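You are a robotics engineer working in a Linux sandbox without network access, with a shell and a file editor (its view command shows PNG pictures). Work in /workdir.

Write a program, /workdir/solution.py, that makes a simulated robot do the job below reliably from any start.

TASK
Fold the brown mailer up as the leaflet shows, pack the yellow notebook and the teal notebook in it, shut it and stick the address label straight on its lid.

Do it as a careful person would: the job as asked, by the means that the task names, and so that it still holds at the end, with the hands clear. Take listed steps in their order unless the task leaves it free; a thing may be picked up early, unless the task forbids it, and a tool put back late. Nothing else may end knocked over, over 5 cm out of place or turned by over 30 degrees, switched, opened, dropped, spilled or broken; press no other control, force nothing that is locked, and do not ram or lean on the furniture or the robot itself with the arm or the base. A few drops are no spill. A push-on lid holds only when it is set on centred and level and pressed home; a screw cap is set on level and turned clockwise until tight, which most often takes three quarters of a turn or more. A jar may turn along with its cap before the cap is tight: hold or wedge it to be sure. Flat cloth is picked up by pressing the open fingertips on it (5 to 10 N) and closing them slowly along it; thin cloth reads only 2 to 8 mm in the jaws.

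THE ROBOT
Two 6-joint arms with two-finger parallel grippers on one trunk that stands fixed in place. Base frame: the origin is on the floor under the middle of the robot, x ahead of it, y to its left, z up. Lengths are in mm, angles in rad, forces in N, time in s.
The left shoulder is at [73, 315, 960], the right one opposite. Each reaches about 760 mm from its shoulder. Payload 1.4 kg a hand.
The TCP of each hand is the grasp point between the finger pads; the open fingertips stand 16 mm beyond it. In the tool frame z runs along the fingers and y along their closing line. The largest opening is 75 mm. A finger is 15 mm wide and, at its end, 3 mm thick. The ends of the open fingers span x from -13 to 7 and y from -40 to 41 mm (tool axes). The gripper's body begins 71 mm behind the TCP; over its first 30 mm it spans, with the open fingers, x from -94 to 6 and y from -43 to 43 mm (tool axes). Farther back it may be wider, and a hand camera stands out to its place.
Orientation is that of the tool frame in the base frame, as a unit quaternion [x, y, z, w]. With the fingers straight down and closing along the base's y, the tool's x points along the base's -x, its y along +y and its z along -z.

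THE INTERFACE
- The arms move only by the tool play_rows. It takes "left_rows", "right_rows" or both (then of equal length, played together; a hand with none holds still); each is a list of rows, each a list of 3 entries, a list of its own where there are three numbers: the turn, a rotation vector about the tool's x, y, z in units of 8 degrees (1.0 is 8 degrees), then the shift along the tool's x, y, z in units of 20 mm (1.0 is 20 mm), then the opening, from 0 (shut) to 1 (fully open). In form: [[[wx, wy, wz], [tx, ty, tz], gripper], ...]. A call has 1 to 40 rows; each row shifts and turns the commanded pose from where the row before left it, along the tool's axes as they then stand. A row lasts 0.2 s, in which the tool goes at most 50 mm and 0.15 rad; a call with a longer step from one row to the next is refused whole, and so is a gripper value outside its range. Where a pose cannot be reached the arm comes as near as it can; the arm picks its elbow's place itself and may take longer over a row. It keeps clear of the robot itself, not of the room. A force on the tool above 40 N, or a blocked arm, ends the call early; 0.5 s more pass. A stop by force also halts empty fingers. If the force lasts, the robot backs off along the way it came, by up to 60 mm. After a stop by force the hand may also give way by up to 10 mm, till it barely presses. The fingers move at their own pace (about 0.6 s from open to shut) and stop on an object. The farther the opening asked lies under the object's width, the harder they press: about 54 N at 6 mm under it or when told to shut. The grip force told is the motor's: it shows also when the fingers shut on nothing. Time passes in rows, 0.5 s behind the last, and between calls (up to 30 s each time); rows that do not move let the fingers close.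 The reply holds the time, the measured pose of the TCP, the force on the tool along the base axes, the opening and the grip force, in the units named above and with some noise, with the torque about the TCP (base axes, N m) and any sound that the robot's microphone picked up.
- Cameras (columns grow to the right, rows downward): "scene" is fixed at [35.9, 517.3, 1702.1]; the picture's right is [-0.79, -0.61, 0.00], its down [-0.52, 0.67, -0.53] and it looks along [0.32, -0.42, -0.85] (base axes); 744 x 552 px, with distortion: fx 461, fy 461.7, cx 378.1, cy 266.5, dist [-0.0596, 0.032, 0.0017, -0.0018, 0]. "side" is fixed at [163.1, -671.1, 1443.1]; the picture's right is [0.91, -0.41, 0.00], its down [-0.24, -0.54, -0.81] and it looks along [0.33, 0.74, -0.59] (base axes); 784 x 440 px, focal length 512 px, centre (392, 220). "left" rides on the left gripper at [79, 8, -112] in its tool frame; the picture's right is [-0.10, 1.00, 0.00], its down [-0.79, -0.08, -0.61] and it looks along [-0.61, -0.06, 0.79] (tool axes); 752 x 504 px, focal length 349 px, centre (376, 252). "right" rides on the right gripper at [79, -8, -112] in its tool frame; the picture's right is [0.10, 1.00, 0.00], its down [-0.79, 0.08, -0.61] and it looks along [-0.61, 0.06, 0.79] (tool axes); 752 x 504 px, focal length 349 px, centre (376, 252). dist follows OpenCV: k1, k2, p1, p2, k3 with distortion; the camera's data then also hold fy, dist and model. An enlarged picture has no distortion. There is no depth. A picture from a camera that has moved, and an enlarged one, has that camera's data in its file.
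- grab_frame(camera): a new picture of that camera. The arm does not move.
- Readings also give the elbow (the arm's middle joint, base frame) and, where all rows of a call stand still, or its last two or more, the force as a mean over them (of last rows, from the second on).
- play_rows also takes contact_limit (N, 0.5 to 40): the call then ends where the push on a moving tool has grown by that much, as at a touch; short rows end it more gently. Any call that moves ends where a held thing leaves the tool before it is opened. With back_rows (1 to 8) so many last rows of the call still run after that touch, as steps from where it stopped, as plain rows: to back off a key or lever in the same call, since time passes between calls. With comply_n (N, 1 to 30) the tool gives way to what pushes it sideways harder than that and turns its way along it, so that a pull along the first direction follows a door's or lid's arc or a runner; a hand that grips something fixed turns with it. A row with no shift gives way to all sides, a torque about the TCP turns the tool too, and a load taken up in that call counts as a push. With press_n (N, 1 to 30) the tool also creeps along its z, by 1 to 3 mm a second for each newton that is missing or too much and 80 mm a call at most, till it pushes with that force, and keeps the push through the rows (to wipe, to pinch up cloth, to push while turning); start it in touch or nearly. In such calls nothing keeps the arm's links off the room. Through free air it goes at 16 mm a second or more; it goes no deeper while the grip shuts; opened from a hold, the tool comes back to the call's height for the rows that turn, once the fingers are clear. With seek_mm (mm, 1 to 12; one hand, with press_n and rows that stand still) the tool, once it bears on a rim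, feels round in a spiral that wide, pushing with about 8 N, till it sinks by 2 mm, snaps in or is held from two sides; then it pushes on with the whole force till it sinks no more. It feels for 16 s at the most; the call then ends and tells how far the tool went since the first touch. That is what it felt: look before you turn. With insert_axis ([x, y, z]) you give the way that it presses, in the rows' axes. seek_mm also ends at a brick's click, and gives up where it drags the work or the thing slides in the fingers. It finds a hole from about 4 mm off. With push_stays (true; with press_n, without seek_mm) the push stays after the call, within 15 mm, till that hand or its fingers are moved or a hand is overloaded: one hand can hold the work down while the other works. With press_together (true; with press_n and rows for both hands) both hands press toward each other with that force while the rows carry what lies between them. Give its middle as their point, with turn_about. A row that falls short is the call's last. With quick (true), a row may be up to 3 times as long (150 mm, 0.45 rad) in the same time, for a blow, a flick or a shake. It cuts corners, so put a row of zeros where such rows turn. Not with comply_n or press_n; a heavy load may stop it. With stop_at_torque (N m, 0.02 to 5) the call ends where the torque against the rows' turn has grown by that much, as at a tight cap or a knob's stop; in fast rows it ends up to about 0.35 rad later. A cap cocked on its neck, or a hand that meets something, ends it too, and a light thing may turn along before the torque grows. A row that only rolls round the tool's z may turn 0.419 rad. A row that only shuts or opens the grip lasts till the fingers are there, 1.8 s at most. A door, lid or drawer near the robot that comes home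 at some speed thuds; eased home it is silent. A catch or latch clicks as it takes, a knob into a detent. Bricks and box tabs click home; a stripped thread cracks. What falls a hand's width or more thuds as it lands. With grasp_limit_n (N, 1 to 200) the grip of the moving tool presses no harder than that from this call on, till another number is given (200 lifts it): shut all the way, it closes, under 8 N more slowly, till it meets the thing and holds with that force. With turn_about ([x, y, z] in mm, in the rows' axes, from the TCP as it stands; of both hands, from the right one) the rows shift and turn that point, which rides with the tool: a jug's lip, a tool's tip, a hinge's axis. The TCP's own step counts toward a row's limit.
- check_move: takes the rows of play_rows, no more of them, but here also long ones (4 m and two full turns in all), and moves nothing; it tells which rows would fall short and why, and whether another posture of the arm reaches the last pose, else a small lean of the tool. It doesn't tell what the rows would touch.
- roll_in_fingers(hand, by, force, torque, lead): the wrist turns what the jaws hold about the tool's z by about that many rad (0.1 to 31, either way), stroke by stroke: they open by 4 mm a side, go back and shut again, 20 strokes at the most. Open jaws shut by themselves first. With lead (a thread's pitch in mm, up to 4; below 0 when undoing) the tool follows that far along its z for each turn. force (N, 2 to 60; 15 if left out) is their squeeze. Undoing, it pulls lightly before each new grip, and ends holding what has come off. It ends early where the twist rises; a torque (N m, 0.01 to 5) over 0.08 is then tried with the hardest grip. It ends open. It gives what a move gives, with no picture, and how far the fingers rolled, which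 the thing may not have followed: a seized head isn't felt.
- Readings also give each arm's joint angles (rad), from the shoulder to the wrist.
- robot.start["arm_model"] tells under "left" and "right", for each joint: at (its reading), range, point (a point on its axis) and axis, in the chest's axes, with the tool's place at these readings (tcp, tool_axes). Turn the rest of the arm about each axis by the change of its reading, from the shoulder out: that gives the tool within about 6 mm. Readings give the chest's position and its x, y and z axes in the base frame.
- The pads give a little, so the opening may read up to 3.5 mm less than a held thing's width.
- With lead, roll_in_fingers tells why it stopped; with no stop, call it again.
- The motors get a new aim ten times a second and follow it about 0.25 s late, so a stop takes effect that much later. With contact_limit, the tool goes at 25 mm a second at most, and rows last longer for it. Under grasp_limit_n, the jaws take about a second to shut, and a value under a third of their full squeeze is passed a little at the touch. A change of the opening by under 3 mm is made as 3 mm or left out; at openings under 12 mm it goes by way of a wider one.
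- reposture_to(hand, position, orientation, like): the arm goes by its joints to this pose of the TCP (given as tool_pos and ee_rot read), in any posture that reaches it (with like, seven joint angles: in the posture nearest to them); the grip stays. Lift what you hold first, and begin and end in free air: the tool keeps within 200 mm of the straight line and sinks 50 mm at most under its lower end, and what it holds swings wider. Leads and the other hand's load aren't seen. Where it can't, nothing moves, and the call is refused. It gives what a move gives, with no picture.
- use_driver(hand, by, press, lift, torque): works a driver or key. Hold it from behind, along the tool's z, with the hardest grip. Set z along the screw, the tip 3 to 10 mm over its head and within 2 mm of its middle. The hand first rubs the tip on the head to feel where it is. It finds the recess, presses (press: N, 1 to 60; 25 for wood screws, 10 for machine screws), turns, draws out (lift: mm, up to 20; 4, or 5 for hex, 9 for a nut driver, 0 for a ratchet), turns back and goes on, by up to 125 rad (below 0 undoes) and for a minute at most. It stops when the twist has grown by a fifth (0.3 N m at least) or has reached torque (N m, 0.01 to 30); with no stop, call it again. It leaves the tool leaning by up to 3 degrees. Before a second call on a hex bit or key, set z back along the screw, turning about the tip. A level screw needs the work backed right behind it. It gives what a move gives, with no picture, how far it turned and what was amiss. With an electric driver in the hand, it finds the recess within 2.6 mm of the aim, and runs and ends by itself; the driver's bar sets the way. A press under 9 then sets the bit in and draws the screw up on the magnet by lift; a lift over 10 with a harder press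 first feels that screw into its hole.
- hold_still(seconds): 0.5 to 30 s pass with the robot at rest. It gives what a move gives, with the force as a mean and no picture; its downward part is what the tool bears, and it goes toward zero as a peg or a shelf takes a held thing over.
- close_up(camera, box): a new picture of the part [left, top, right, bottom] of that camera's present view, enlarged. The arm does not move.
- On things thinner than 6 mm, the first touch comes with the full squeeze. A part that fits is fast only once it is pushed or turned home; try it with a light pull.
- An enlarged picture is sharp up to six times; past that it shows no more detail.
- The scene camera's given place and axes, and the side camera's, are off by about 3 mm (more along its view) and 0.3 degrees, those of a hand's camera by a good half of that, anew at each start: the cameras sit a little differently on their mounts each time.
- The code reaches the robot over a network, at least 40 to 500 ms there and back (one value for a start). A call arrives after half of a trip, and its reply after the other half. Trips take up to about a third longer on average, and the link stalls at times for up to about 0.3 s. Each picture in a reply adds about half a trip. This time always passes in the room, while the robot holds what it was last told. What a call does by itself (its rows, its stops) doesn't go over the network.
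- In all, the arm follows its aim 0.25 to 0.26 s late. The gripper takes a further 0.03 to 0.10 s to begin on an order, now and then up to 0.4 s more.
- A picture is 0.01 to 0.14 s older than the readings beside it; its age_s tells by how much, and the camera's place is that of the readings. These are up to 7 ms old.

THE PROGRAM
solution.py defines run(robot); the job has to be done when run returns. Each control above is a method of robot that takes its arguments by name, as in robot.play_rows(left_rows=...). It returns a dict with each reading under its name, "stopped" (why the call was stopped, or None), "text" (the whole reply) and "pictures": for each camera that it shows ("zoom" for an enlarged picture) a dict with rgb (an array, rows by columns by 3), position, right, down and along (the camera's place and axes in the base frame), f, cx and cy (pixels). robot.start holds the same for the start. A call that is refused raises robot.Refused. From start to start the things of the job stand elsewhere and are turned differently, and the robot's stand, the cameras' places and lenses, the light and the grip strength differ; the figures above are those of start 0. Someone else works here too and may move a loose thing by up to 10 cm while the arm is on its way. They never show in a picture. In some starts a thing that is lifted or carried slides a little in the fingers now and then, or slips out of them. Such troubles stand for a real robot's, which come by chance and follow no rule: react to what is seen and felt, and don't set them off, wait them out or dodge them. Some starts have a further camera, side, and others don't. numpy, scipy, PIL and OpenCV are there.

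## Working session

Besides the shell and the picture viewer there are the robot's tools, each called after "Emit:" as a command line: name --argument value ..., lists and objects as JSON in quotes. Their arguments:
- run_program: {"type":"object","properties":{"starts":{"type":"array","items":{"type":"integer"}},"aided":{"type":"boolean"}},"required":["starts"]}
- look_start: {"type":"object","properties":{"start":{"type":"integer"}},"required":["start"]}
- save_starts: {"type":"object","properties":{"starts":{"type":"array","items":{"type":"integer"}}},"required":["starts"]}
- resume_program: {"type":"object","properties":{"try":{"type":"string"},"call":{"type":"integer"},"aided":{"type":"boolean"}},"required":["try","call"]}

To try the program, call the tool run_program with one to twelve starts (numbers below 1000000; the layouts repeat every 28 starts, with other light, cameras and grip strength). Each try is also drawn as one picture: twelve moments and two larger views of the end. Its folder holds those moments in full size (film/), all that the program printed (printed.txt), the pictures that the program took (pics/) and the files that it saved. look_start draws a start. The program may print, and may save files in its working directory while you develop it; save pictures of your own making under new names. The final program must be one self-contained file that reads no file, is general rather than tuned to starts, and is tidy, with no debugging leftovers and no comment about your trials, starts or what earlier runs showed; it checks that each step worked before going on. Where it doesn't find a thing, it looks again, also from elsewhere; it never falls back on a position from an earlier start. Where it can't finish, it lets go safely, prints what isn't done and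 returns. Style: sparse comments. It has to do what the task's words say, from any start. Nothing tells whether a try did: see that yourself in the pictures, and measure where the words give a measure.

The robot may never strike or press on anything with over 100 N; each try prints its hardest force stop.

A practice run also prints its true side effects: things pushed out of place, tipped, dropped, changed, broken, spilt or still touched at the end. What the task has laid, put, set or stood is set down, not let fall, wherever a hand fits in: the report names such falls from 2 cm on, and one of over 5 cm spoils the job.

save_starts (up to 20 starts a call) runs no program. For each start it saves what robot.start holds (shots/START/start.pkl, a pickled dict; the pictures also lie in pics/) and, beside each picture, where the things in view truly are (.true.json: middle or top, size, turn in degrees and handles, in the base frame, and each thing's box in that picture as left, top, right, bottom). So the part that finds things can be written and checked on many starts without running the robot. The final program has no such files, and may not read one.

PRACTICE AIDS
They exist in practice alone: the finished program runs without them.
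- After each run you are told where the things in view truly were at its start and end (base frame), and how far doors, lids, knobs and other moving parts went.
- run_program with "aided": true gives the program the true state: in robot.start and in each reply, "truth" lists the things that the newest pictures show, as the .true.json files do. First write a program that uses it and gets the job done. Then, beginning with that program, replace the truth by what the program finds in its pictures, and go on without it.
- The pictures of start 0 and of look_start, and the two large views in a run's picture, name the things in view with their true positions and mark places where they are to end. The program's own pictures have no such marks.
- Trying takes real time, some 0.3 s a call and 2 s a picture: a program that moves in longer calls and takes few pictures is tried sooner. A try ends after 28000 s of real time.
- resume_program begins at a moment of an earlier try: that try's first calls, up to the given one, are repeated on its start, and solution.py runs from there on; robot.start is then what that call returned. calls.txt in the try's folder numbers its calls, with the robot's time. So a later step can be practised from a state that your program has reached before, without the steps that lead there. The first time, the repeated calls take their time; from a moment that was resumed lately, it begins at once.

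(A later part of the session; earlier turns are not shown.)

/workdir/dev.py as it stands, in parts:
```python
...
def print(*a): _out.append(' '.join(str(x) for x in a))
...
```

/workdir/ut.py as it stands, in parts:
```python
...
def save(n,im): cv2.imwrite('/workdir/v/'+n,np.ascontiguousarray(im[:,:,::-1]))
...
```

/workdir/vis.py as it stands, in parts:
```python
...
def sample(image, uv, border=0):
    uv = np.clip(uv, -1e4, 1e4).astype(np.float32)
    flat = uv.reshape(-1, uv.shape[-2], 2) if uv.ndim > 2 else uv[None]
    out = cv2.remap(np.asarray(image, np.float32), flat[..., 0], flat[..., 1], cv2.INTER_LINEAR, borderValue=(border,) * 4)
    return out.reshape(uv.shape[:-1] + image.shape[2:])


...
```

Emit:
run_program --starts '[557731,89260,823428,893325,210532,390915,591662,275839,256035,912035,184549]' --aided false

```text
start 557731: the program ran to its end; ended at 1483 s after 547 calls; force stops 1, the hardest at 40 N; side effects: none; picture: runs/082_start557731/film.png
truly, at the start (base frame, mm): brown mailer middle [442.0, -94.0, 761.0], turned 66.0 degrees; yellow notebook middle [582.0, 235.0, 815.0], turned 180.0 degrees; brown mailer inside top [439.0, -92.0, 763.0], turned 66.0 degrees; teal notebook middle [589.0, 180.0, 815.0], turned 180.0 degrees; address label middle [461.0, -432.0, 835.0], turned -128.0 degrees; brown mailer right lid wing middle [325.0, 71.0, 761.0], turned to 0.0 degrees (shut 90.0, open 0.0); brown mailer right back ear middle [413.0, 52.0, 761.0], turned to 0.0 degrees (shut 90.0, open 0.0); brown mailer lid middle [285.0, -25.0, 761.0], turned to -0.0 degrees (shut 90.0, open 0.0); brown mailer tuck flap middle [211.0, 8.0, 761.0], turned to -0.0 degrees (shut 90.0, open 0.0); brown mailer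 left back ear middle [315.0, -172.0, 761.0], turned to 0.0 degrees (shut 90.0, open 0.0); brown mailer left lid wing middle [241.0, -120.0, 761.0], turned to 0.0 degrees (shut 90.0, open 0.0); brown mailer back wall middle [363.0, -59.0, 761.0], turned to -0.0 degrees (shut 90.0, open 0.0); brown mailer left wall top middle [382.0, -231.0, 761.0], turned to 0.0 degrees (shut 90.0, open 0.0); brown mailer left outer wall middle [393.0, -206.0, 761.0], turned to 0.0 degrees (shut 90.0, open 0.0); brown mailer left inner wall middle [371.0, -256.0, 761.0], turned to 0.0 degrees (shut 90.0, open 0.0); brown mailer right outer wall middle [491.0, 18.0, 761.0], turned to 0.0 degrees (shut 90.0, open 0.0)
truly, at the end (base frame, mm): brown mailer middle [397.0, 26.0, 761.0], turned -91.0 degrees; yellow notebook middle [410.0, 22.0, 774.0], turned -1.0 degrees; brown mailer inside top [401.0, 26.0, 763.0], turned -91.0 degrees; teal notebook middle [411.0, 24.0, 767.0], turned -1.0 degrees; address label middle [397.0, 31.0, 809.0], turned -90.0 degrees; label feeder middle [493.0, -457.0, 797.0], turned -128.0 degrees; brown mailer left wall top middle [399.0, 121.0, 810.0], turned to 81.4 degrees (shut 90.0, open 0.0); brown mailer left front ear middle [364.0, 122.0, 785.0], turned to 89.5 degrees (shut 90.0, open 0.0); brown mailer left outer wall middle [399.0, 124.0, 786.0], turned to 89.5 degrees (shut 90.0, open 0.0); brown mailer left inner wall middle [399.0, 117.0, 787.0], turned to 97.7 degrees (shut 90.0, open 0.0); brown mailer left lid wing middle [398.0, 112.0, 790.0], turned to 92.7 degrees (shut 90.0, open 0.0); brown mailer left back ear middle [434.0, 120.0, 784.0], turned to 89.6 degrees (shut 90.0, open 0.0); brown mailer right wall top middle [395.0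, -69.0, 810.0], turned to 81.8 degrees (shut 90.0, open 0.0); brown mailer right front ear middle [360.0, -69.0, 785.0], turned to 89.5 degrees (shut 90.0, open 0.0); brown mailer right outer wall middle [395.0, -73.0, 786.0], turned to 89.5 degrees (shut 90.0, open 0.0); brown mailer right inner wall middle [395.0, -66.0, 787.0], turned to 97.3 degrees (shut 90.0, open 0.0)
truly, parts that move: brown mailer right lid wing turns from 90 (shut) to 0 (open) degrees: 0 at the start, -1.4 to 155.1 on the way, 92.4 at the end; brown mailer right back ear turns from 90 (shut) to 0 (open) degrees: 0 at the start, -14 to 151.4 on the way, 89.6 at the end; brown mailer lid turns from 90 (shut) to 0 (open) degrees: -0 at the start, -2.4 to 90.8 on the way, 90.8 at the end; brown mailer tuck flap turns from 90 (shut) to 0 (open) degrees: -0 at the start, -0 to 143.4 on the way, 88.7 at the end; brown mailer left back ear turns from 90 (shut) to 0 (open) degrees: 0 at the start, -29.7 to 146.3 on the way, 89.6 at the end; brown mailer left lid wing turns from 90 (shut) to 0 (open) degrees: 0 at the start, 0 to 155.1 on the way, 92.7 at the end; brown mailer back wall turns from 90 (shut) to 0 (open) degrees: -0 at the start, -0 to 147 on the way, 91.4 at the end; brown mailer left wall top turns from 90 (shut) to 0 (open) degrees: 0 at the start, -0.1 to 98.4 on the way, 81.4 at the end
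Trying again to lift the front wall: stopped in row 7 (left hand): the force on the tool passed its limit at 40 N (the readings are from after the stop); the commanded pose is now the measured one.

start 89260: the program ran to its end; ended at 1459 s after 530 calls; force stops 1, the hardest at 40 N; side effects: none; picture: runs/082_start89260/film.png
truly, at the start (base frame, mm): brown mailer middle [386.0, 0.0, 761.0], turned -80.0 degrees; yellow notebook middle [586.0, 341.0, 815.0], turned 0.0 degrees; brown mailer inside top [390.0, 1.0, 763.0], turned -80.0 degrees; teal notebook middle [586.0, 285.0, 815.0], turned 0.0 degrees; address label middle [519.0, -202.0, 835.0], turned -87.0 degrees; brown mailer right front ear middle [323.0, -135.0, 761.0], turned to -0.0 degrees (shut 90.0, open 0.0); brown mailer right outer wall middle [407.0, -120.0, 761.0], turned to 0.0 degrees (shut 90.0, open 0.0); brown mailer front wall middle [301.0, -15.0, 761.0], turned to 0.0 degrees (shut 90.0, open 0.0); brown mailer right wall top middle [412.0, -147.0, 761.0], turned to 0.0 degrees (shut 90.0, open 0.0); brown mailer right inner wall middle [417.0, -174.0, 761.0], turned to 0.0 degrees (shut 90.0, open 0.0); brown mailer right back ear middle [491.0, -105.0, 761.0], turned to 0.0 degrees (shut 90.0, open 0.0); brown mailer back wall middle [471.0, 16.0, 761.0], turned to -0.0 degrees (shut 90.0, open 0.0); brown mailer left front ear middle [280.0, 106.0, 761.0], turned to -0.0 degrees (shut 90.0, open 0.0); brown mailer left outer wall middle [364.0, 121.0, 761.0], turned to 0.0 degrees (shut 90.0, open 0.0); label feeder middle [560.0, -200.0, 797.0], turned -87.0 degrees; brown mailer left wall top middle [359.0, 148.0, 761.0], turned to 0.0 degrees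 (shut 90.0, open 0.0)
truly, at the end (base frame, mm): brown mailer middle [397.0, -14.0, 761.0], turned -90.0 degrees; yellow notebook middle [411.0, -15.0, 774.0], turned 0.0 degrees; brown mailer inside top [401.0, -14.0, 763.0], turned -90.0 degrees; teal notebook middle [411.0, -15.0, 767.0], turned 0.0 degrees; address label middle [398.0, -16.0, 809.0], turned -91.0 degrees; brown mailer right wall top middle [397.0, -109.0, 810.0], turned to 80.7 degrees (shut 90.0, open 0.0); brown mailer right front ear middle [361.0, -109.0, 785.0], turned to 89.5 degrees (shut 90.0, open 0.0); brown mailer right outer wall middle [397.0, -113.0, 786.0], turned to 89.5 degrees (shut 90.0, open 0.0); brown mailer right inner wall middle [397.0, -105.0, 787.0], turned to 98.4 degrees (shut 90.0, open 0.0); brown mailer right lid wing middle [395.0, -101.0, 790.0], turned to 91.4 degrees (shut 90.0, open 0.0); brown mailer left wall top middle [398.0, 81.0, 810.0], turned to 84.6 degrees (shut 90.0, open 0.0); brown mailer left front ear middle [363.0, 81.0, 785.0], turned to 89.5 degrees (shut 90.0, open 0.0); brown mailer right back ear middle [431.0, -109.0, 784.0], turned to 89.6 degrees (shut 90.0, open 0.0); brown mailer left outer wall middle [398.0, 85.0, 786.0], turned to 89.4 degrees (shut 90.0, open 0.0); brown mailer left inner wall middle [398.0, 77.0, 787.0], turned to 94.5 degrees (shut 90.0, open 0.0); sample holder middle [587.0, 316.0, 776.0], turned -91.0 degrees
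truly, parts that move: brown mailer right front ear turns from 90 (shut) to 0 (open) degrees: -0 at the start, -25.6 to 146.6 on the way, 89.5 at the end; brown mailer right outer wall turns from 90 (shut) to 0 (open) degrees: 0 at the start, -0.1 to 90.6 on the way, 89.5 at the end; brown mailer front wall turns from 90 (shut) to 0 (open) degrees: 0 at the start, 0 to 145.3 on the way, 89.2 at the end; brown mailer right wall top turns from 90 (shut) to 0 (open) degrees: 0 at the start, -0.3 to 98.6 on the way, 80.7 at the end; brown mailer right inner wall turns from 90 (shut) to 0 (open) degrees: 0 at the start, -0.1 to 109.8 on the way, 98.4 at the end; brown mailer right back ear turns from 90 (shut) to 0 (open) degrees: 0 at the start, -30.9 to 146.2 on the way, 89.6 at the end; brown mailer back wall turns from 90 (shut) to 0 (open) degrees: -0 at the start, -0 to 147.3 on the way, 91.3 at the end; brown mailer left front ear turns from 90 (shut) to 0 (open) degrees: -0 at the start, -25.6 to 146.1 on the way, 89.5 at the end
Trying again to lift the front wall: stopped in row 7 (left hand): the force on the tool passed its limit at 40 N (the readings are from after the stop); the commanded pose is now the measured one.

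start 823428: the program ran to its end; ended at 1025 s after 397 calls; force stops 0; side effects: none; picture: runs/082_start823428/film.png
truly, at the start (base frame, mm): brown mailer middle [400.0, 63.0, 761.0], turned 138.0 degrees; yellow notebook middle [472.0, 312.0, 815.0], turned 0.0 degrees; brown mailer inside top [398.0, 60.0, 763.0], turned 138.0 degrees; teal notebook middle [486.0, 258.0, 815.0], turned 0.0 degrees; address label middle [308.0, -336.0, 835.0], turned -109.0 degrees; brown mailer right front ear middle [366.0, 208.0, 761.0], turned to -0.0 degrees (shut 90.0, open 0.0); brown mailer right wall top middle [288.0, 162.0, 761.0], turned to 0.0 degrees (shut 90.0, open 0.0); brown mailer right outer wall middle [309.0, 144.0, 761.0], turned to 0.0 degrees (shut 90.0, open 0.0); brown mailer right inner wall middle [268.0, 180.0, 761.0], turned to 0.0 degrees (shut 90.0, open 0.0); brown mailer lid middle [287.0, -65.0, 761.0], turned to -0.0 degrees (shut 90.0, open 0.0); brown mailer tuck flap middle [232.0, -126.0, 761.0], turned to 0.0 degrees (shut 90.0, open 0.0); brown mailer right lid wing middle [207.0, 2.0, 761.0], turned to 0.0 degrees (shut 90.0, open 0.0); brown mailer back wall middle [343.0, -2.0, 761.0], turned to -0.0 degrees (shut 90.0, open 0.0); brown mailer front wall middle [458.0, 127.0, 761.0], turned to 0.0 degrees (shut 90.0, open 0.0); sample holder middle [479.0, 285.0, 776.0], turned -76.0 degrees; brown mailer left lid wing middle [363.0, -137.0, 761.0], turned to 0.0 degrees (shut 90.0, open 0.0)
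truly, at the end (base frame, mm): brown mailer middle [398.0, -71.0, 761.0], turned -90.0 degrees; yellow notebook middle [472.0, 312.0, 815.0], turned 0.0 degrees; brown mailer inside top [402.0, -71.0, 763.0], turned -90.0 degrees; teal notebook middle [486.0, 258.0, 815.0], turned 0.0 degrees; address label middle [308.0, -336.0, 835.0], turned -109.0 degrees; label feeder middle [346.0, -350.0, 797.0], turned -109.0 degrees; brown mailer right lid wing middle [464.0, -175.0, 873.0], turned to -0.3 degrees (shut 90.0, open 0.0); brown mailer right wall top middle [397.0, -166.0, 810.0], turned to 86.9 degrees (shut 90.0, open 0.0); sample holder middle [479.0, 285.0, 776.0], turned -76.0 degrees; brown mailer right front ear middle [361.0, -166.0, 785.0], turned to 89.5 degrees (shut 90.0, open 0.0); brown mailer right outer wall middle [397.0, -169.0, 786.0], turned to 89.4 degrees (shut 90.0, open 0.0); brown mailer right inner wall middle [397.0, -162.0, 786.0], turned to 92.3 degrees (shut 90.0, open 0.0); brown mailer right back ear middle [433.0, -166.0, 785.0], turned to 89.5 degrees (shut 90.0, open 0.0); brown mailer tuck flap middle [468.0, -71.0, 952.0], turned to 1.3 degrees (shut 90.0, open 0.0); brown mailer left inner wall middle [398.0, 80.0, 807.0], turned to 14.7 degrees (shut 90.0, open 0.0); brown mailer lid middle [464.0, -71.0, 870.0], turned to -1.3 degrees (shut 90.0, open 0.0)
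truly, parts that move: brown mailer right front ear turns from 90 (shut) to 0 (open) degrees: -0 at the start, -22.3 to 148.6 on the way, 89.5 at the end; brown mailer right wall top turns from 90 (shut) to 0 (open) degrees: 0 at the start, -0.1 to 98.1 on the way, 86.9 at the end; brown mailer right outer wall turns from 90 (shut) to 0 (open) degrees: 0 at the start, -0.1 to 90.7 on the way, 89.4 at the end; brown mailer right inner wall turns from 90 (shut) to 0 (open) degrees: 0 at the start, 0 to 107.1 on the way, 92.3 at the end; brown mailer lid turns from 90 (shut) to 0 (open) degrees: -0 at the start, -18.5 to 14.6 on the way, -1.3 at the end; brown mailer tuck flap turns from 90 (shut) to 0 (open) degrees: 0 at the start, 0 to 3.1 on the way, 1.3 at the end; brown mailer right lid wing turns from 90 (shut) to 0 (open) degrees: 0 at the start, -6.6 to 0.2 on the way, -0.3 at the end; brown mailer back wall turns from 90 (shut) to 0 (open) degrees: -0 at the start, -0 to 146.5 on the way, 88.5 at the end
Trying again to fold a side wall: the right hand has met something on its way.
Trying again to fold a side wall: the inner wall does not go down.
Trying again to fold a side wall: there is no room for the left hand.
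Trying again to fold a side wall: there is no room for the left hand.
Trying again to fold a side wall: there is no room for the left hand.
Trying again to fold a side wall: there is no room for the left hand.
Trying again to fold a side wall: there is no room for the left hand.
Trying again to fold a side wall: there is no room for the left hand.
Stopped: could not fold a side wall. Not done: fold a side wall, pack the teal notebook, lay the teal notebook flat, pack the yellow notebook, lay the yellow notebook flat, fold a wing of the lid, bend the tuck flap, shut the lid, stick the label on, smooth the label down.

start 893325: the program ran to its end; ended at 1562 s after 566 calls; force stops 1, the hardest at 40 N; side effects: none; picture: runs/082_start893325/film.png
truly, at the start (base frame, mm): brown mailer middle [544.0, -162.0, 761.0], turned 109.0 degrees; yellow notebook middle [426.0, 253.0, 815.0], turned 180.0 degrees; brown mailer inside top [540.0, -163.0, 763.0], turned 109.0 degrees; teal notebook middle [421.0, 197.0, 815.0], turned 180.0 degrees; address label middle [545.0, -441.0, 835.0], turned -120.0 degrees; brown mailer right lid wing middle [345.0, -121.0, 761.0], turned to 0.0 degrees (shut 90.0, open 0.0); brown mailer right back ear middle [422.0, -75.0, 761.0], turned to 0.0 degrees (shut 90.0, open 0.0); sample holder middle [423.0, 225.0, 776.0], turned -95.0 degrees; brown mailer right inner wall middle [485.0, 5.0, 761.0], turned to 0.0 degrees (shut 90.0, open 0.0); brown mailer right wall top middle [494.0, -20.0, 761.0], turned to 0.0 degrees (shut 90.0, open 0.0); brown mailer right outer wall middle [503.0, -46.0, 761.0], turned to 0.0 degrees (shut 90.0, open 0.0); brown mailer left lid wing middle [414.0, -318.0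, 761.0], turned to 0.0 degrees (shut 90.0, open 0.0); brown mailer tuck flap middle [305.0, -246.0, 761.0], turned to -0.0 degrees (shut 90.0, open 0.0); brown mailer lid middle [382.0, -219.0, 761.0], turned to 0.0 degrees (shut 90.0, open 0.0); brown mailer back wall middle [462.0, -190.0, 761.0], turned to 0.0 degrees (shut 90.0, open 0.0); brown mailer right front ear middle [583.0, -18.0, 761.0], turned to -0.0 degrees (shut 90.0, open 0.0)
truly, at the end (base frame, mm): brown mailer middle [390.0, -17.0, 761.0], turned -90.0 degrees; yellow notebook middle [404.0, -21.0, 774.0], turned 0.0 degrees; brown mailer inside top [394.0, -17.0, 763.0], turned -90.0 degrees; teal notebook middle [404.0, -15.0, 767.0], turned 0.0 degrees; address label middle [395.0, -18.0, 809.0], turned -91.0 degrees; sample holder middle [423.0, 226.0, 776.0], turned -96.0 degrees; brown mailer right wall top middle [390.0, -112.0, 810.0], turned to 80.8 degrees (shut 90.0, open 0.0); brown mailer right front ear middle [354.0, -112.0, 785.0], turned to 89.5 degrees (shut 90.0, open 0.0); brown mailer right outer wall middle [390.0, -116.0, 786.0], turned to 89.5 degrees (shut 90.0, open 0.0); brown mailer right inner wall middle [390.0, -109.0, 787.0], turned to 98.2 degrees (shut 90.0, open 0.0); brown mailer right lid wing middle [388.0, -104.0, 790.0], turned to 92.2 degrees (shut 90.0, open 0.0); brown mailer left wall top middle [391.0, 78.0, 810.0], turned to 80.3 degrees (shut 90.0, open 0.0); brown mailer right back ear middle [424.0, -113.0, 784.0], turned to 89.6 degrees (shut 90.0, open 0.0); brown mailer left front ear middle [356.0, 78.0, 785.0], turned to 89.5 degrees (shut 90.0, open 0.0); label feeder middle [580.0, -461.0, 797.0], turned -120.0 degrees; brown mailer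 left outer wall middle [391.0, 81.0, 786.0], turned to 89.5 degrees (shut 90.0, open 0.0)
truly, parts that move: brown mailer right lid wing turns from 90 (shut) to 0 (open) degrees: 0 at the start, -1.7 to 154.7 on the way, 92.2 at the end; brown mailer right back ear turns from 90 (shut) to 0 (open) degrees: 0 at the start, -30.7 to 144 on the way, 89.6 at the end; brown mailer right inner wall turns from 90 (shut) to 0 (open) degrees: 0 at the start, -0.1 to 109.9 on the way, 98.2 at the end; brown mailer right wall top turns from 90 (shut) to 0 (open) degrees: 0 at the start, 0 to 98 on the way, 80.8 at the end; brown mailer right outer wall turns from 90 (shut) to 0 (open) degrees: 0 at the start, -0.1 to 90.6 on the way, 89.5 at the end; brown mailer left lid wing turns from 90 (shut) to 0 (open) degrees: 0 at the start, 0 to 154.4 on the way, 92.1 at the end; brown mailer tuck flap turns from 90 (shut) to 0 (open) degrees: -0 at the start, -0 to 144.5 on the way, 88.7 at the end; brown mailer lid turns from 90 (shut) to 0 (open) degrees: 0 at the start, -2.7 to 90.8 on the way, 90.8 at the end
Trying again to lift the front wall: stopped in row 7 (right hand): the force on the tool passed its limit at 40 N (the readings are from after the stop); the commanded pose is now the measured one.

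start 210532: the program ran to its end; ended at 1518 s after 534 calls; force stops 0; side effects: none; picture: runs/082_start210532/film.png
truly, at the start (base frame, mm): brown mailer middle [456.0, 115.0, 761.0], turned -112.0 degrees; yellow notebook middle [471.0, 447.0, 815.0], turned 0.0 degrees; brown mailer inside top [459.0, 114.0, 763.0], turned -112.0 degrees; teal notebook middle [454.0, 394.0, 815.0], turned 0.0 degrees; address label middle [429.0, -273.0, 835.0], turned -84.0 degrees; brown mailer right front ear middle [331.0, 34.0, 761.0], turned to -0.0 degrees (shut 90.0, open 0.0); brown mailer right inner wall middle [389.0, -49.0, 761.0], turned to 0.0 degrees (shut 90.0, open 0.0); brown mailer right wall top middle [399.0, -24.0, 761.0], turned to 0.0 degrees (shut 90.0, open 0.0); brown mailer right outer wall middle [409.0, 2.0, 761.0], turned to 0.0 degrees (shut 90.0, open 0.0); brown mailer front wall middle [376.0, 148.0, 761.0], turned to 0.0 degrees (shut 90.0, open 0.0); brown mailer right back ear middle [489.0, -30.0, 761.0], turned to 0.0 degrees (shut 90.0, open 0.0); sample holder middle [463.0, 421.0, 776.0], turned -107.0 degrees; brown mailer back wall middle [536.0, 83.0, 761.0], turned to -0.0 degrees (shut 90.0, open 0.0); label feeder middle [469.0, -269.0, 797.0], turned -84.0 degrees; brown mailer right lid wing middle [578.0, -47.0, 761.0], turned to 0.0 degrees (shut 90.0, open 0.0); brown mailer left front ear middle [423.0, 261.0, 761.0], turned to -0.0 degrees (shut 90.0, open 0.0)
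truly, at the end (base frame, mm): brown mailer middle [397.0, -14.0, 761.0], turned -93.0 degrees; yellow notebook middle [411.0, -14.0, 774.0], turned -3.0 degrees; teal notebook middle [411.0, -15.0, 767.0], turned -3.0 degrees; address label middle [401.0, -14.0, 809.0], turned -92.0 degrees; sample holder middle [463.0, 421.0, 776.0], turned -107.0 degrees; label feeder middle [469.0, -269.0, 797.0], turned -84.0 degrees; brown mailer right wall top middle [393.0, -109.0, 810.0], turned to 80.4 degrees (shut 90.0, open 0.0); brown mailer right front ear middle [358.0, -107.0, 785.0], turned to 89.5 degrees (shut 90.0, open 0.0); brown mailer right outer wall middle [393.0, -112.0, 786.0], turned to 89.5 degrees (shut 90.0, open 0.0); brown mailer right inner wall middle [393.0, -105.0, 787.0], turned to 98.6 degrees (shut 90.0, open 0.0); brown mailer right lid wing middle [392.0, -101.0, 790.0], turned to 88.7 degrees (shut 90.0, open 0.0); brown mailer left wall top middle [402.0, 82.0, 810.0], turned to 81.5 degrees (shut 90.0, open 0.0); brown mailer left front ear middle [366.0, 83.0, 785.0], turned to 89.5 degrees (shut 90.0, open 0.0); brown mailer left outer wall middle [402.0, 85.0, 786.0], turned to 89.5 degrees (shut 90.0, open 0.0); brown mailer left inner wall middle [401.0, 78.0, 787.0], turned to 97.6 degrees (shut 90.0, open 0.0); brown mailer left lid wing middle [400.0, 73.0, 790.0], turned to 91.6 degrees (shut 90.0, open 0.0)
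truly, parts that move: brown mailer right front ear turns from 90 (shut) to 0 (open) degrees: -0 at the start, -27.5 to 142.5 on the way, 89.5 at the end; brown mailer right inner wall turns from 90 (shut) to 0 (open) degrees: 0 at the start, -0.1 to 106.1 on the way, 98.6 at the end; brown mailer right wall top turns from 90 (shut) to 0 (open) degrees: 0 at the start, 0 to 97.5 on the way, 80.4 at the end; brown mailer right outer wall turns from 90 (shut) to 0 (open) degrees: 0 at the start, -0.1 to 90.6 on the way, 89.5 at the end; brown mailer front wall turns from 90 (shut) to 0 (open) degrees: 0 at the start, 0 to 146 on the way, 89.2 at the end; brown mailer right back ear turns from 90 (shut) to 0 (open) degrees: 0 at the start, -28.3 to 141.1 on the way, 89.6 at the end; brown mailer back wall turns from 90 (shut) to 0 (open) degrees: -0 at the start, -0 to 146.7 on the way, 91.3 at the end; brown mailer right lid wing turns from 90 (shut) to 0 (open) degrees: 0 at the start, 0 to 153.5 on the way, 88.7 at the end

start 390915: the program ran to its end; ended at 1538 s after 551 calls; force stops 0; side effects: none; picture: runs/082_start390915/film.png
truly, at the start (base frame, mm): brown mailer middle [475.0, 90.0, 761.0], turned -51.0 degrees; yellow notebook middle [433.0, 361.0, 815.0], turned 0.0 degrees; brown mailer inside top [478.0, 92.0, 763.0], turned -51.0 degrees; teal notebook middle [414.0, 308.0, 815.0], turned 0.0 degrees; address label middle [362.0, -301.0, 835.0], turned -87.0 degrees; brown mailer left inner wall middle [364.0, 228.0, 761.0], turned to 0.0 degrees (shut 90.0, open 0.0); brown mailer left wall top middle [381.0, 207.0, 761.0], turned to 0.0 degrees (shut 90.0, open 0.0); brown mailer left outer wall middle [398.0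, 185.0, 761.0], turned to 0.0 degrees (shut 90.0, open 0.0); brown mailer left front ear middle [331.0, 132.0, 761.0], turned to -0.0 degrees (shut 90.0, open 0.0); sample holder middle [423.0, 334.0, 776.0], turned -110.0 degrees; brown mailer left back ear middle [464.0, 239.0, 761.0], turned to 0.0 degrees (shut 90.0, open 0.0); brown mailer front wall middle [407.0, 36.0, 761.0], turned to 0.0 degrees (shut 90.0, open 0.0); brown mailer right front ear middle [485.0, -59.0, 761.0], turned to -0.0 degrees (shut 90.0, open 0.0); brown mailer left lid wing middle [545.0, 280.0, 761.0], turned to 0.0 degrees (shut 90.0, open 0.0); brown mailer back wall middle [542.0, 144.0, 761.0], turned to -0.0 degrees (shut 90.0, open 0.0); label feeder middle [403.0, -299.0, 797.0], turned -87.0 degrees
truly, at the end (base frame, mm): brown mailer middle [402.0, -14.0, 761.0], turned -91.0 degrees; yellow notebook middle [416.0, -19.0, 774.0], turned -1.0 degrees; brown mailer inside top [406.0, -14.0, 763.0], turned -91.0 degrees; teal notebook middle [416.0, -16.0, 767.0], turned -1.0 degrees; address label middle [404.0, -10.0, 809.0], turned -91.0 degrees; label feeder middle [403.0, -299.0, 797.0], turned -87.0 degrees; sample holder middle [423.0, 334.0, 776.0], turned -109.0 degrees; brown mailer right wall top middle [400.0, -109.0, 810.0], turned to 84.1 degrees (shut 90.0, open 0.0); brown mailer right front ear middle [365.0, -108.0, 785.0], turned to 89.5 degrees (shut 90.0, open 0.0); brown mailer right outer wall middle [400.0, -112.0, 786.0], turned to 89.4 degrees (shut 90.0, open 0.0); brown mailer right inner wall middle [400.0, -105.0, 787.0], turned to 95.0 degrees (shut 90.0, open 0.0); brown mailer right lid wing middle [399.0, -100.0, 790.0], turned to 91.8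 degrees (shut 90.0, open 0.0); brown mailer left wall top middle [405.0, 81.0, 810.0], turned to 81.1 degrees (shut 90.0, open 0.0); brown mailer right back ear middle [434.0, -110.0, 784.0], turned to 89.6 degrees (shut 90.0, open 0.0); brown mailer left front ear middle [369.0, 82.0, 785.0], turned to 89.5 degrees (shut 90.0, open 0.0); brown mailer left outer wall middle [405.0, 85.0, 786.0], turned to 89.5 degrees (shut 90.0, open 0.0)
truly, parts that move: brown mailer left inner wall turns from 90 (shut) to 0 (open) degrees: 0 at the start, -0.1 to 106 on the way, 97.9 at the end; brown mailer left wall top turns from 90 (shut) to 0 (open) degrees: 0 at the start, -0.2 to 98.4 on the way, 81.1 at the end; brown mailer left outer wall turns from 90 (shut) to 0 (open) degrees: 0 at the start, -0.1 to 90.6 on the way, 89.5 at the end; brown mailer left front ear turns from 90 (shut) to 0 (open) degrees: -0 at the start, -16.3 to 149.7 on the way, 89.5 at the end; brown mailer left back ear turns from 90 (shut) to 0 (open) degrees: 0 at the start, -31.4 to 149 on the way, 89.6 at the end; brown mailer front wall turns from 90 (shut) to 0 (open) degrees: 0 at the start, 0 to 142 on the way, 89.1 at the end; brown mailer right front ear turns from 90 (shut) to 0 (open) degrees: -0 at the start, -16.3 to 152.4 on the way, 89.5 at the end; brown mailer left lid wing turns from 90 (shut) to 0 (open) degrees: 0 at the start, 0 to 153 on the way, 88.8 at the end

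start 591662: the program ran to its end; ended at 1644 s after 540 calls; force stops 0; side effects: none; picture: runs/082_start591662/film.png
truly, at the start (base frame, mm): brown mailer middle [450.0, 13.0, 761.0], turned -83.0 degrees; yellow notebook middle [465.0, 356.0, 815.0], turned 180.0 degrees; brown mailer inside top [454.0, 14.0, 763.0], turned -83.0 degrees; teal notebook middle [451.0, 302.0, 815.0], turned 180.0 degrees; address label middle [583.0, -292.0, 835.0], turned -88.0 degrees; brown mailer right front ear middle [379.0, -118.0, 761.0], turned to -0.0 degrees (shut 90.0, open 0.0); brown mailer front wall middle [364.0, 3.0, 761.0], turned to 0.0 degrees (shut 90.0, open 0.0); brown mailer left front ear middle [351.0, 125.0, 761.0], turned to -0.0 degrees (shut 90.0, open 0.0); brown mailer right outer wall middle [464.0, -108.0, 761.0], turned to 0.0 degrees (shut 90.0, open 0.0); brown mailer right wall top middle [467.0, -136.0, 761.0], turned to 0.0 degrees (shut 90.0, open 0.0); brown mailer right inner wall middle [470.0, -162.0, 761.0], turned to 0.0 degrees (shut 90.0, open 0.0); brown mailer left wall top middle [432.0, 162.0, 761.0], turned to 0.0 degrees (shut 90.0, open 0.0); brown mailer left inner wall middle [429.0, 189.0, 761.0], turned to 0.0 degrees (shut 90.0, open 0.0); brown mailer left outer wall middle [435.0, 135.0, 761.0], turned to 0.0 degrees (shut 90.0, open 0.0); brown mailer right back ear middle [549.0, -98.0, 761.0], turned to 0.0 degrees (shut 90.0, open 0.0); brown mailer left back ear middle [520.0, 145.0, 761.0], turned to 0.0 degrees (shut 90.0, open 0.0)
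truly, at the end (base frame, mm): brown mailer middle [400.0, -12.0, 761.0], turned -92.0 degrees; brown mailer inside top [404.0, -13.0, 763.0], turned -92.0 degrees; teal notebook middle [414.0, -11.0, 767.0], turned -2.0 degrees; address label middle [406.0, -14.0, 809.0], turned -92.0 degrees; sample holder middle [458.0, 328.0, 776.0], turned -105.0 degrees; brown mailer right wall top middle [397.0, -108.0, 810.0], turned to 81.3 degrees (shut 90.0, open 0.0); brown mailer right front ear middle [362.0, -106.0, 785.0], turned to 89.5 degrees (shut 90.0, open 0.0); brown mailer right outer wall middle [397.0, -111.0, 786.0], turned to 89.5 degrees (shut 90.0, open 0.0); brown mailer right inner wall middle [397.0, -104.0, 787.0], turned to 97.7 degrees (shut 90.0, open 0.0); brown mailer right lid wing middle [396.0, -99.0, 790.0], turned to 90.7 degrees (shut 90.0, open 0.0); brown mailer left wall top middle [403.0, 83.0, 810.0], turned to 80.2 degrees (shut 90.0, open 0.0); brown mailer right back ear middle [432.0, -109.0, 784.0], turned to 89.6 degrees (shut 90.0, open 0.0); brown mailer left front ear middle [368.0, 84.0, 785.0], turned to 89.5 degrees (shut 90.0, open 0.0); brown mailer left outer wall middle [403.0, 86.0, 786.0], turned to 89.5 degrees (shut 90.0, open 0.0); brown mailer left inner wall middle [403.0, 79.0, 787.0], turned to 98.8 degrees (shut 90.0, open 0.0); brown mailer left lid wing middle [402.0, 74.0, 790.0], turned to 92.3 degrees (shut 90.0, open 0.0)
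truly, parts that move: brown mailer right front ear turns from 90 (shut) to 0 (open) degrees: -0 at the start, -12.3 to 146 on the way, 89.5 at the end; brown mailer front wall turns from 90 (shut) to 0 (open) degrees: 0 at the start, 0 to 140.4 on the way, 89.4 at the end; brown mailer left front ear turns from 90 (shut) to 0 (open) degrees: -0 at the start, -12.3 to 150.9 on the way, 89.5 at the end; brown mailer right outer wall turns from 90 (shut) to 0 (open) degrees: 0 at the start, -0.1 to 90.9 on the way, 89.5 at the end; brown mailer right wall top turns from 90 (shut) to 0 (open) degrees: 0 at the start, 0 to 97.7 on the way, 81.3 at the end; brown mailer right inner wall turns from 90 (shut) to 0 (open) degrees: 0 at the start, -0.2 to 110.2 on the way, 97.7 at the end; brown mailer left wall top turns from 90 (shut) to 0 (open) degrees: 0 at the start, -0.2 to 98.5 on the way, 80.2 at the end; brown mailer left inner wall turns from 90 (shut) to 0 (open) degrees: 0 at the start, -0.1 to 110.3 on the way, 98.8 at the end

start 275839: the program ran to its end; ended at 1339 s after 480 calls; force stops 1, the hardest at 40 N; side effects: none; picture: runs/082_start275839/film.png
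truly, at the start (base frame, mm): brown mailer middle [399.0, 237.0, 761.0], turned -177.0 degrees; yellow notebook middle [360.0, 430.0, 815.0], turned 0.0 degrees; brown mailer inside top [400.0, 233.0, 763.0], turned -177.0 degrees; teal notebook middle [361.0, 374.0, 815.0], turned 0.0 degrees; address label middle [438.0, -232.0, 835.0], turned -108.0 degrees; sample holder middle [360.0, 402.0, 776.0], turned -90.0 degrees; brown mailer right front ear middle [273.0, 316.0, 761.0], turned to -0.0 degrees (shut 90.0, open 0.0); brown mailer right lid wing middle [304.0, 58.0, 761.0], turned to 0.0 degrees (shut 90.0, open 0.0); brown mailer front wall middle [395.0, 323.0, 761.0], turned to 0.0 degrees (shut 90.0, open 0.0); brown mailer right outer wall middle [277.0, 231.0, 761.0], turned to 0.0 degrees (shut 90.0, open 0.0); brown mailer right wall top middle [250.0, 229.0, 761.0], turned to 0.0 degrees (shut 90.0, open 0.0); brown mailer tuck flap middle [411.0, -16.0, 761.0], turned to -0.0 degrees (shut 90.0, open 0.0); brown mailer right inner wall middle [223.0, 228.0, 761.0], turned to 0.0 degrees (shut 90.0, open 0.0); brown mailer lid middle [408.0, 65.0, 761.0], turned to -0.0 degrees (shut 90.0, open 0.0); brown mailer right back ear middle [281.0, 146.0, 761.0], turned to 0.0 degrees (shut 90.0, open 0.0); brown mailer back wall middle [403.0, 150.0, 761.0], turned to -0.0 degrees (shut 90.0, open 0.0)
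truly, at the end (base frame, mm): brown mailer middle [372.0, 24.0, 761.0], turned -94.0 degrees; yellow notebook middle [360.0, 430.0, 815.0], turned 0.0 degrees; brown mailer inside top [376.0, 24.0, 763.0], turned -94.0 degrees; teal notebook middle [361.0, 374.0, 815.0], turned 0.0 degrees; address label middle [438.0, -232.0, 835.0], turned -108.0 degrees; sample holder middle [360.0, 402.0, 776.0], turned -90.0 degrees; label feeder middle [477.0, -245.0, 797.0], turned -108.0 degrees; brown mailer left inner wall middle [385.0, 200.0, 763.0], turned to 0.8 degrees (shut 90.0, open 0.0); brown mailer left front ear middle [311.0, 151.0, 784.0], turned to -11.5 degrees (shut 90.0, open 0.0); brown mailer left lid wing middle [446.0, 123.0, 872.0], turned to 0.0 degrees (shut 90.0, open 0.0); brown mailer left wall top middle [383.0, 174.0, 762.0], turned to 1.0 degrees (shut 90.0, open 0.0); brown mailer right wall top middle [363.0, -104.0, 803.0], turned to 33.8 degrees (shut 90.0, open 0.0); brown mailer right lid wing middle [431.0, -85.0, 872.0], turned to 0.3 degrees (shut 90.0, open 0.0); brown mailer left outer wall middle [381.0, 146.0, 762.0], turned to 0.3 degrees (shut 90.0, open 0.0); brown mailer right inner wall middle [364.0, -82.0, 814.0], turned to 73.6 degrees (shut 90.0, open 0.0); brown mailer left back ear middle [450.0, 141.0, 783.0], turned to -6.1 degrees (shut 90.0, open 0.0)
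truly, parts that move: brown mailer right front ear turns from 90 (shut) to 0 (open) degrees: -0 at the start, -26.3 to 145.7 on the way, 88.9 at the end; brown mailer right lid wing turns from 90 (shut) to 0 (open) degrees: 0 at the start, 0 to 0.3 on the way, 0.3 at the end; brown mailer front wall turns from 90 (shut) to 0 (open) degrees: 0 at the start, 0 to 145.5 on the way, 84.7 at the end; brown mailer right outer wall turns from 90 (shut) to 0 (open) degrees: 0 at the start, -0.1 to 90.8 on the way, 85.9 at the end; brown mailer right wall top turns from 90 (shut) to 0 (open) degrees: 0 at the start, 0 to 60.2 on the way, 33.8 at the end; brown mailer tuck flap turns from 90 (shut) to 0 (open) degrees: -0 at the start, -0.1 to 3.4 on the way, 0.3 at the end; brown mailer right inner wall turns from 90 (shut) to 0 (open) degrees: 0 at the start, -0.2 to 132.7 on the way, 73.6 at the end; brown mailer lid turns from 90 (shut) to 0 (open) degrees: -0 at the start, -0 to 40.7 on the way, 15.1 at the end
Trying again to fold a side wall: the tabs have not clicked.
Trying again to fold a side wall: the tabs have not clicked.
Trying again to fold a side wall: the tabs have not clicked.
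Trying again to fold a side wall: the tabs have not clicked.
Trying again to fold a side wall: the tabs have not clicked.
Trying again to fold a side wall: the tabs have not clicked.
Trying again to fold a side wall: stopped in row 2 (right hand): the force on the tool passed its limit at 40 N (the readings are from after the stop); the commanded pose is now the measured one.
Stopped: could not fold a side wall. Not done: fold a side wall, lift a side flap, pack the teal notebook, lay the teal notebook flat, pack the yellow notebook, lay the yellow notebook flat, fold a wing of the lid, bend the tuck flap, shut the lid, stick the label on, smooth the label down.

start 256035: the program ran to its end; ended at 1430 s after 529 calls; force stops 0; side effects: none; picture: runs/082_start256035/film.png
truly, at the start (base frame, mm): brown mailer middle [410.0, 1.0, 761.0], turned -128.0 degrees; yellow notebook middle [380.0, 295.0, 815.0], turned 0.0 degrees; brown mailer inside top [413.0, -2.0, 763.0], turned -128.0 degrees; teal notebook middle [385.0, 239.0, 815.0], turned 0.0 degrees; address label middle [408.0, -492.0, 835.0], turned -54.0 degrees; brown mailer right wall top middle [316.0, -117.0, 761.0], turned to 0.0 degrees (shut 90.0, open 0.0); brown mailer right outer wall middle [333.0, -95.0, 761.0], turned to 0.0 degrees (shut 90.0, open 0.0); brown mailer right inner wall middle [300.0, -138.0, 761.0], turned to 0.0 degrees (shut 90.0, open 0.0); brown mailer right back ear middle [400.0, -148.0, 761.0], turned to 0.0 degrees (shut 90.0, open 0.0); brown mailer right front ear middle [267.0, -42.0, 761.0], turned to -0.0 degrees (shut 90.0, open 0.0); brown mailer front wall middle [342.0, 54.0, 761.0], turned to 0.0 degrees (shut 90.0, open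 0.0); sample holder middle [383.0, 267.0, 776.0], turned -85.0 degrees; brown mailer left front ear middle [419.0, 150.0, 761.0], turned to -0.0 degrees (shut 90.0, open 0.0); brown mailer back wall middle [478.0, -53.0, 761.0], turned to -0.0 degrees (shut 90.0, open 0.0); brown mailer right lid wing middle [481.0, -189.0, 761.0], turned to 0.0 degrees (shut 90.0, open 0.0); brown mailer left outer wall middle [486.0, 97.0, 761.0], turned to 0.0 degrees (shut 90.0, open 0.0)
truly, at the end (base frame, mm): brown mailer middle [398.0, -5.0, 761.0], turned -70.0 degrees; yellow notebook middle [412.0, -5.0, 774.0], turned 20.0 degrees; teal notebook middle [411.0, -2.0, 767.0], turned 20.0 degrees; address label middle [407.0, -2.0, 809.0], turned -70.0 degrees; sample holder middle [382.0, 268.0, 776.0], turned -86.0 degrees; label feeder middle [441.0, -468.0, 797.0], turned -54.0 degrees; brown mailer left wall top middle [366.0, 85.0, 810.0], turned to 80.0 degrees (shut 90.0, open 0.0); brown mailer right front ear middle [397.0, -106.0, 785.0], turned to 89.5 degrees (shut 90.0, open 0.0); brown mailer right wall top middle [430.0, -95.0, 810.0], turned to 81.9 degrees (shut 90.0, open 0.0); brown mailer left outer wall middle [365.0, 88.0, 786.0], turned to 89.5 degrees (shut 90.0, open 0.0); brown mailer left back ear middle [399.0, 96.0, 784.0], turned to 89.6 degrees (shut 90.0, open 0.0); brown mailer left inner wall middle [367.0, 81.0, 787.0], turned to 99.0 degrees (shut 90.0, open 0.0); brown mailer left lid wing middle [368.0, 76.0, 790.0], turned to 91.9 degrees (shut 90.0, open 0.0); brown mailer left front ear middle [333.0, 73.0, 785.0], turned to 89.5 degrees (shut 90.0, open 0.0); brown mailer right outer wall middle [431.0, -98.0, 786.0], turned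 to 89.5 degrees (shut 90.0, open 0.0); brown mailer right inner wall middle [429.0, -91.0, 787.0], turned to 97.1 degrees (shut 90.0, open 0.0)
truly, parts that move: brown mailer right wall top turns from 90 (shut) to 0 (open) degrees: 0 at the start, 0 to 98.2 on the way, 81.9 at the end; brown mailer right outer wall turns from 90 (shut) to 0 (open) degrees: 0 at the start, -0.1 to 91.2 on the way, 89.5 at the end; brown mailer right inner wall turns from 90 (shut) to 0 (open) degrees: 0 at the start, -0.2 to 109.7 on the way, 97.1 at the end; brown mailer right back ear turns from 90 (shut) to 0 (open) degrees: 0 at the start, -24.4 to 143.9 on the way, 89.6 at the end; brown mailer right front ear turns from 90 (shut) to 0 (open) degrees: -0 at the start, -18.1 to 146.6 on the way, 89.5 at the end; brown mailer front wall turns from 90 (shut) to 0 (open) degrees: 0 at the start, 0 to 142.5 on the way, 89.2 at the end; brown mailer left front ear turns from 90 (shut) to 0 (open) degrees: -0 at the start, -18.1 to 146 on the way, 89.5 at the end; brown mailer back wall turns from 90 (shut) to 0 (open) degrees: -0 at the start, -0 to 144.8 on the way, 91.3 at the end

start 912035: the program ran to its end; ended at 1308 s after 512 calls; force stops 0; side effects: none; picture: runs/082_start912035/film.png
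truly, at the start (base frame, mm): brown mailer middle [400.0, 119.0, 761.0], turned 163.0 degrees; yellow notebook middle [401.0, 386.0, 815.0], turned 180.0 degrees; brown mailer inside top [399.0, 116.0, 763.0], turned 163.0 degrees; teal notebook middle [405.0, 330.0, 815.0], turned 180.0 degrees; address label middle [278.0, -277.0, 835.0], turned -113.0 degrees; brown mailer right lid wing middle [249.0, -16.0, 761.0], turned to 0.0 degrees (shut 90.0, open 0.0); brown mailer right front ear middle [309.0, 237.0, 761.0], turned to -0.0 degrees (shut 90.0, open 0.0); brown mailer lid middle [349.0, -44.0, 761.0], turned to -0.0 degrees (shut 90.0, open 0.0); brown mailer right back ear middle [258.0, 74.0, 761.0], turned to 0.0 degrees (shut 90.0, open 0.0); brown mailer right outer wall middle [283.0, 156.0, 761.0], turned to 0.0 degrees (shut 90.0, open 0.0); brown mailer right wall top middle [257.0, 164.0, 761.0], turned to 0.0 degrees (shut 90.0, open 0.0); brown mailer right inner wall middle [232.0, 172.0, 761.0], turned to 0.0 degrees (shut 90.0, open 0.0); brown mailer back wall middle [374.0, 37.0, 761.0], turned to -0.0 degrees (shut 90.0, open 0.0); brown mailer tuck flap middle [325.0, -122.0, 761.0], turned to -0.0 degrees (shut 90.0, open 0.0); sample holder middle [403.0, 358.0, 776.0], turned -85.0 degrees; brown mailer front wall middle [426.0, 202.0, 761.0], turned to 0.0 degrees (shut 90.0, open 0.0)
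truly, at the end (base frame, mm): brown mailer middle [393.0, -27.0, 761.0], turned -91.0 degrees; yellow notebook middle [406.0, -29.0, 774.0], turned -1.0 degrees; brown mailer inside top [397.0, -27.0, 763.0], turned -91.0 degrees; teal notebook middle [406.0, -33.0, 767.0], turned -1.0 degrees; address label middle [392.0, -29.0, 809.0], turned -91.0 degrees; label feeder middle [315.0, -293.0, 797.0], turned -113.0 degrees; sample holder middle [403.0, 358.0, 776.0], turned -85.0 degrees; brown mailer right wall top middle [391.0, -122.0, 810.0], turned to 80.8 degrees (shut 90.0, open 0.0); brown mailer right front ear middle [356.0, -122.0, 785.0], turned to 89.5 degrees (shut 90.0, open 0.0); brown mailer right outer wall middle [391.0, -126.0, 786.0], turned to 89.5 degrees (shut 90.0, open 0.0); brown mailer right inner wall middle [391.0, -118.0, 787.0], turned to 98.3 degrees (shut 90.0, open 0.0); brown mailer right lid wing middle [390.0, -114.0, 790.0], turned to 91.1 degrees (shut 90.0, open 0.0); brown mailer right back ear middle [426.0, -123.0, 784.0], turned to 89.6 degrees (shut 90.0, open 0.0); brown mailer left wall top middle [395.0, 68.0, 810.0], turned to 80.8 degrees (shut 90.0, open 0.0); brown mailer left front ear middle [359.0, 69.0, 785.0], turned to 89.5 degrees (shut 90.0, open 0.0); brown mailer left outer wall middle [395.0, 71.0, 786.0], turned to 89.5 degrees (shut 90.0, open 0.0)
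truly, parts that move: brown mailer right lid wing turns from 90 (shut) to 0 (open) degrees: 0 at the start, -2.6 to 154.7 on the way, 91.1 at the end; brown mailer right front ear turns from 90 (shut) to 0 (open) degrees: -0 at the start, -26.6 to 147.3 on the way, 89.5 at the end; brown mailer lid turns from 90 (shut) to 0 (open) degrees: -0 at the start, -2.5 to 90.8 on the way, 90.8 at the end; brown mailer right back ear turns from 90 (shut) to 0 (open) degrees: 0 at the start, -29.2 to 141.6 on the way, 89.6 at the end; brown mailer right outer wall turns from 90 (shut) to 0 (open) degrees: 0 at the start, -0.1 to 90.6 on the way, 89.5 at the end; brown mailer right wall top turns from 90 (shut) to 0 (open) degrees: 0 at the start, -0.4 to 98 on the way, 80.8 at the end; brown mailer right inner wall turns from 90 (shut) to 0 (open) degrees: 0 at the start, -0.1 to 110.8 on the way, 98.3 at the end; brown mailer back wall turns from 90 (shut) to 0 (open) degrees: -0 at the start, -0 to 146.9 on the way, 91.4 at the end

start 184549: the program ran to its end; ended at 1362 s after 510 calls; force stops 0; side effects: none; picture: runs/082_start184549/film.png
truly, at the start (base frame, mm): brown mailer middle [531.0, -132.0, 761.0], turned 33.0 degrees; yellow notebook middle [559.0, 272.0, 815.0], turned -180.0 degrees; brown mailer inside top [528.0, -129.0, 763.0], turned 33.0 degrees; teal notebook middle [555.0, 216.0, 815.0], turned -180.0 degrees; address label middle [431.0, -350.0, 835.0], turned -124.0 degrees; brown mailer left inner wall middle [383.0, -229.0, 761.0], turned to 0.0 degrees (shut 90.0, open 0.0); brown mailer left wall top middle [405.0, -214.0, 761.0], turned to 0.0 degrees (shut 90.0, open 0.0); brown mailer left back ear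 middle [381.0, -128.0, 761.0], turned to 0.0 degrees (shut 90.0, open 0.0); brown mailer tuck flap middle [392.0, 79.0, 761.0], turned to -0.0 degrees (shut 90.0, open 0.0); brown mailer left outer wall middle [428.0, -199.0, 761.0], turned to 0.0 degrees (shut 90.0, open 0.0); brown mailer left front ear middle [475.0, -271.0, 761.0], turned to -0.0 degrees (shut 90.0, open 0.0); brown mailer left lid wing middle [348.0, -44.0, 761.0], turned to 0.0 degrees (shut 90.0, open 0.0); brown mailer lid middle [437.0, 11.0, 761.0], turned to -0.0 degrees (shut 90.0, open 0.0); label feeder middle [464.0, -372.0, 797.0], turned -124.0 degrees; brown mailer back wall middle [483.0, -60.0, 761.0], turned to -0.0 degrees (shut 90.0, open 0.0); brown mailer right lid wing middle [523.0, 70.0, 761.0], turned to 0.0 degrees (shut 90.0, open 0.0)
truly, at the end (base frame, mm): brown mailer middle [404.0, -59.0, 761.0], turned -92.0 degrees; yellow notebook middle [417.0, -56.0, 774.0], turned -2.0 degrees; brown mailer inside top [408.0, -60.0, 763.0], turned -92.0 degrees; teal notebook middle [417.0, -60.0, 767.0], turned -2.0 degrees; address label middle [409.0, -60.0, 809.0], turned -91.0 degrees; label feeder middle [464.0, -372.0, 797.0], turned -124.0 degrees; brown mailer right wall top middle [401.0, -155.0, 810.0], turned to 80.8 degrees (shut 90.0, open 0.0); brown mailer right front ear middle [366.0, -154.0, 785.0], turned to 89.5 degrees (shut 90.0, open 0.0); brown mailer right outer wall middle [401.0, -158.0, 786.0], turned to 89.5 degrees (shut 90.0, open 0.0); brown mailer right inner wall middle [401.0, -151.0, 787.0], turned to 98.3 degrees (shut 90.0, open 0.0); brown mailer right lid wing middle [400.0, -146.0, 790.0], turned to 91.0 degrees (shut 90.0, open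 0.0); brown mailer right back ear middle [436.0, -156.0, 784.0], turned to 89.6 degrees (shut 90.0, open 0.0); sample holder middle [557.0, 244.0, 776.0], turned -94.0 degrees; brown mailer lid middle [404.0, -59.0, 807.0], turned to 90.8 degrees (shut 90.0, open 0.0); brown mailer front wall middle [341.0, -58.0, 785.0], turned to 89.2 degrees (shut 90.0, open 0.0); brown mailer tuck flap middle [344.0, -58.0, 784.0], turned to 88.6 degrees (shut 90.0, open 0.0)
truly, parts that move: brown mailer left inner wall turns from 90 (shut) to 0 (open) degrees: 0 at the start, -0.1 to 106.1 on the way, 98.4 at the end; brown mailer left wall top turns from 90 (shut) to 0 (open) degrees: 0 at the start, -0.1 to 98.4 on the way, 80.6 at the end; brown mailer left back ear turns from 90 (shut) to 0 (open) degrees: 0 at the start, -28.2 to 147.3 on the way, 89.6 at the end; brown mailer tuck flap turns from 90 (shut) to 0 (open) degrees: -0 at the start, -1.6 to 135.6 on the way, 88.6 at the end; brown mailer left outer wall turns from 90 (shut) to 0 (open) degrees: 0 at the start, -0.1 to 90.6 on the way, 89.5 at the end; brown mailer left front ear turns from 90 (shut) to 0 (open) degrees: -0 at the start, -22.1 to 147 on the way, 89.5 at the end; brown mailer left lid wing turns from 90 (shut) to 0 (open) degrees: 0 at the start, 0 to 154.5 on the way, 91.5 at the end; brown mailer lid turns from 90 (shut) to 0 (open) degrees: -0 at the start, -4.1 to 90.8 on the way, 90.8 at the end
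```

```bash
cd /workdir
python - <<'E'
import glob
from PIL import Image, ImageDraw
order=[557731, 89260, 823428, 893325, 210532, 390915, 591662, 275839, 256035, 912035, 184549]
w,h=480,340
M=Image.new('RGB',(w*4,h*3))
for i,s in enumerate(order):
    im=Image.open(sorted(glob.glob(f'runs/082_start{s}/pics/*_left.png')+glob.glob(f'runs/082_start{s}/pics/*_right.png'),key=lambda f:int(f.split('/')[-1].split('_')[0]))[-1]).convert('RGB').resize((w,h)); ImageDraw.Draw(im).text((5,5),str(s),fill=(255,0,0))
    M.paste(im,(w*(i%4),h*(i//4)))
im=Image.open(sorted(glob.glob('runs/082_start591662/film/*.png'))[9]).convert('RGB').resize((w,h)); M.paste(im,(3*w,2*h))
M.save('/tmp/b.png')
import random
used={int(d.split('start')[-1]) for d in glob.glob('runs/*_start*')}
print([n for n in random.sample(range(1000,1000000),3) if n not in used])
E
```

```text
[477290, 727553, 655065]
```

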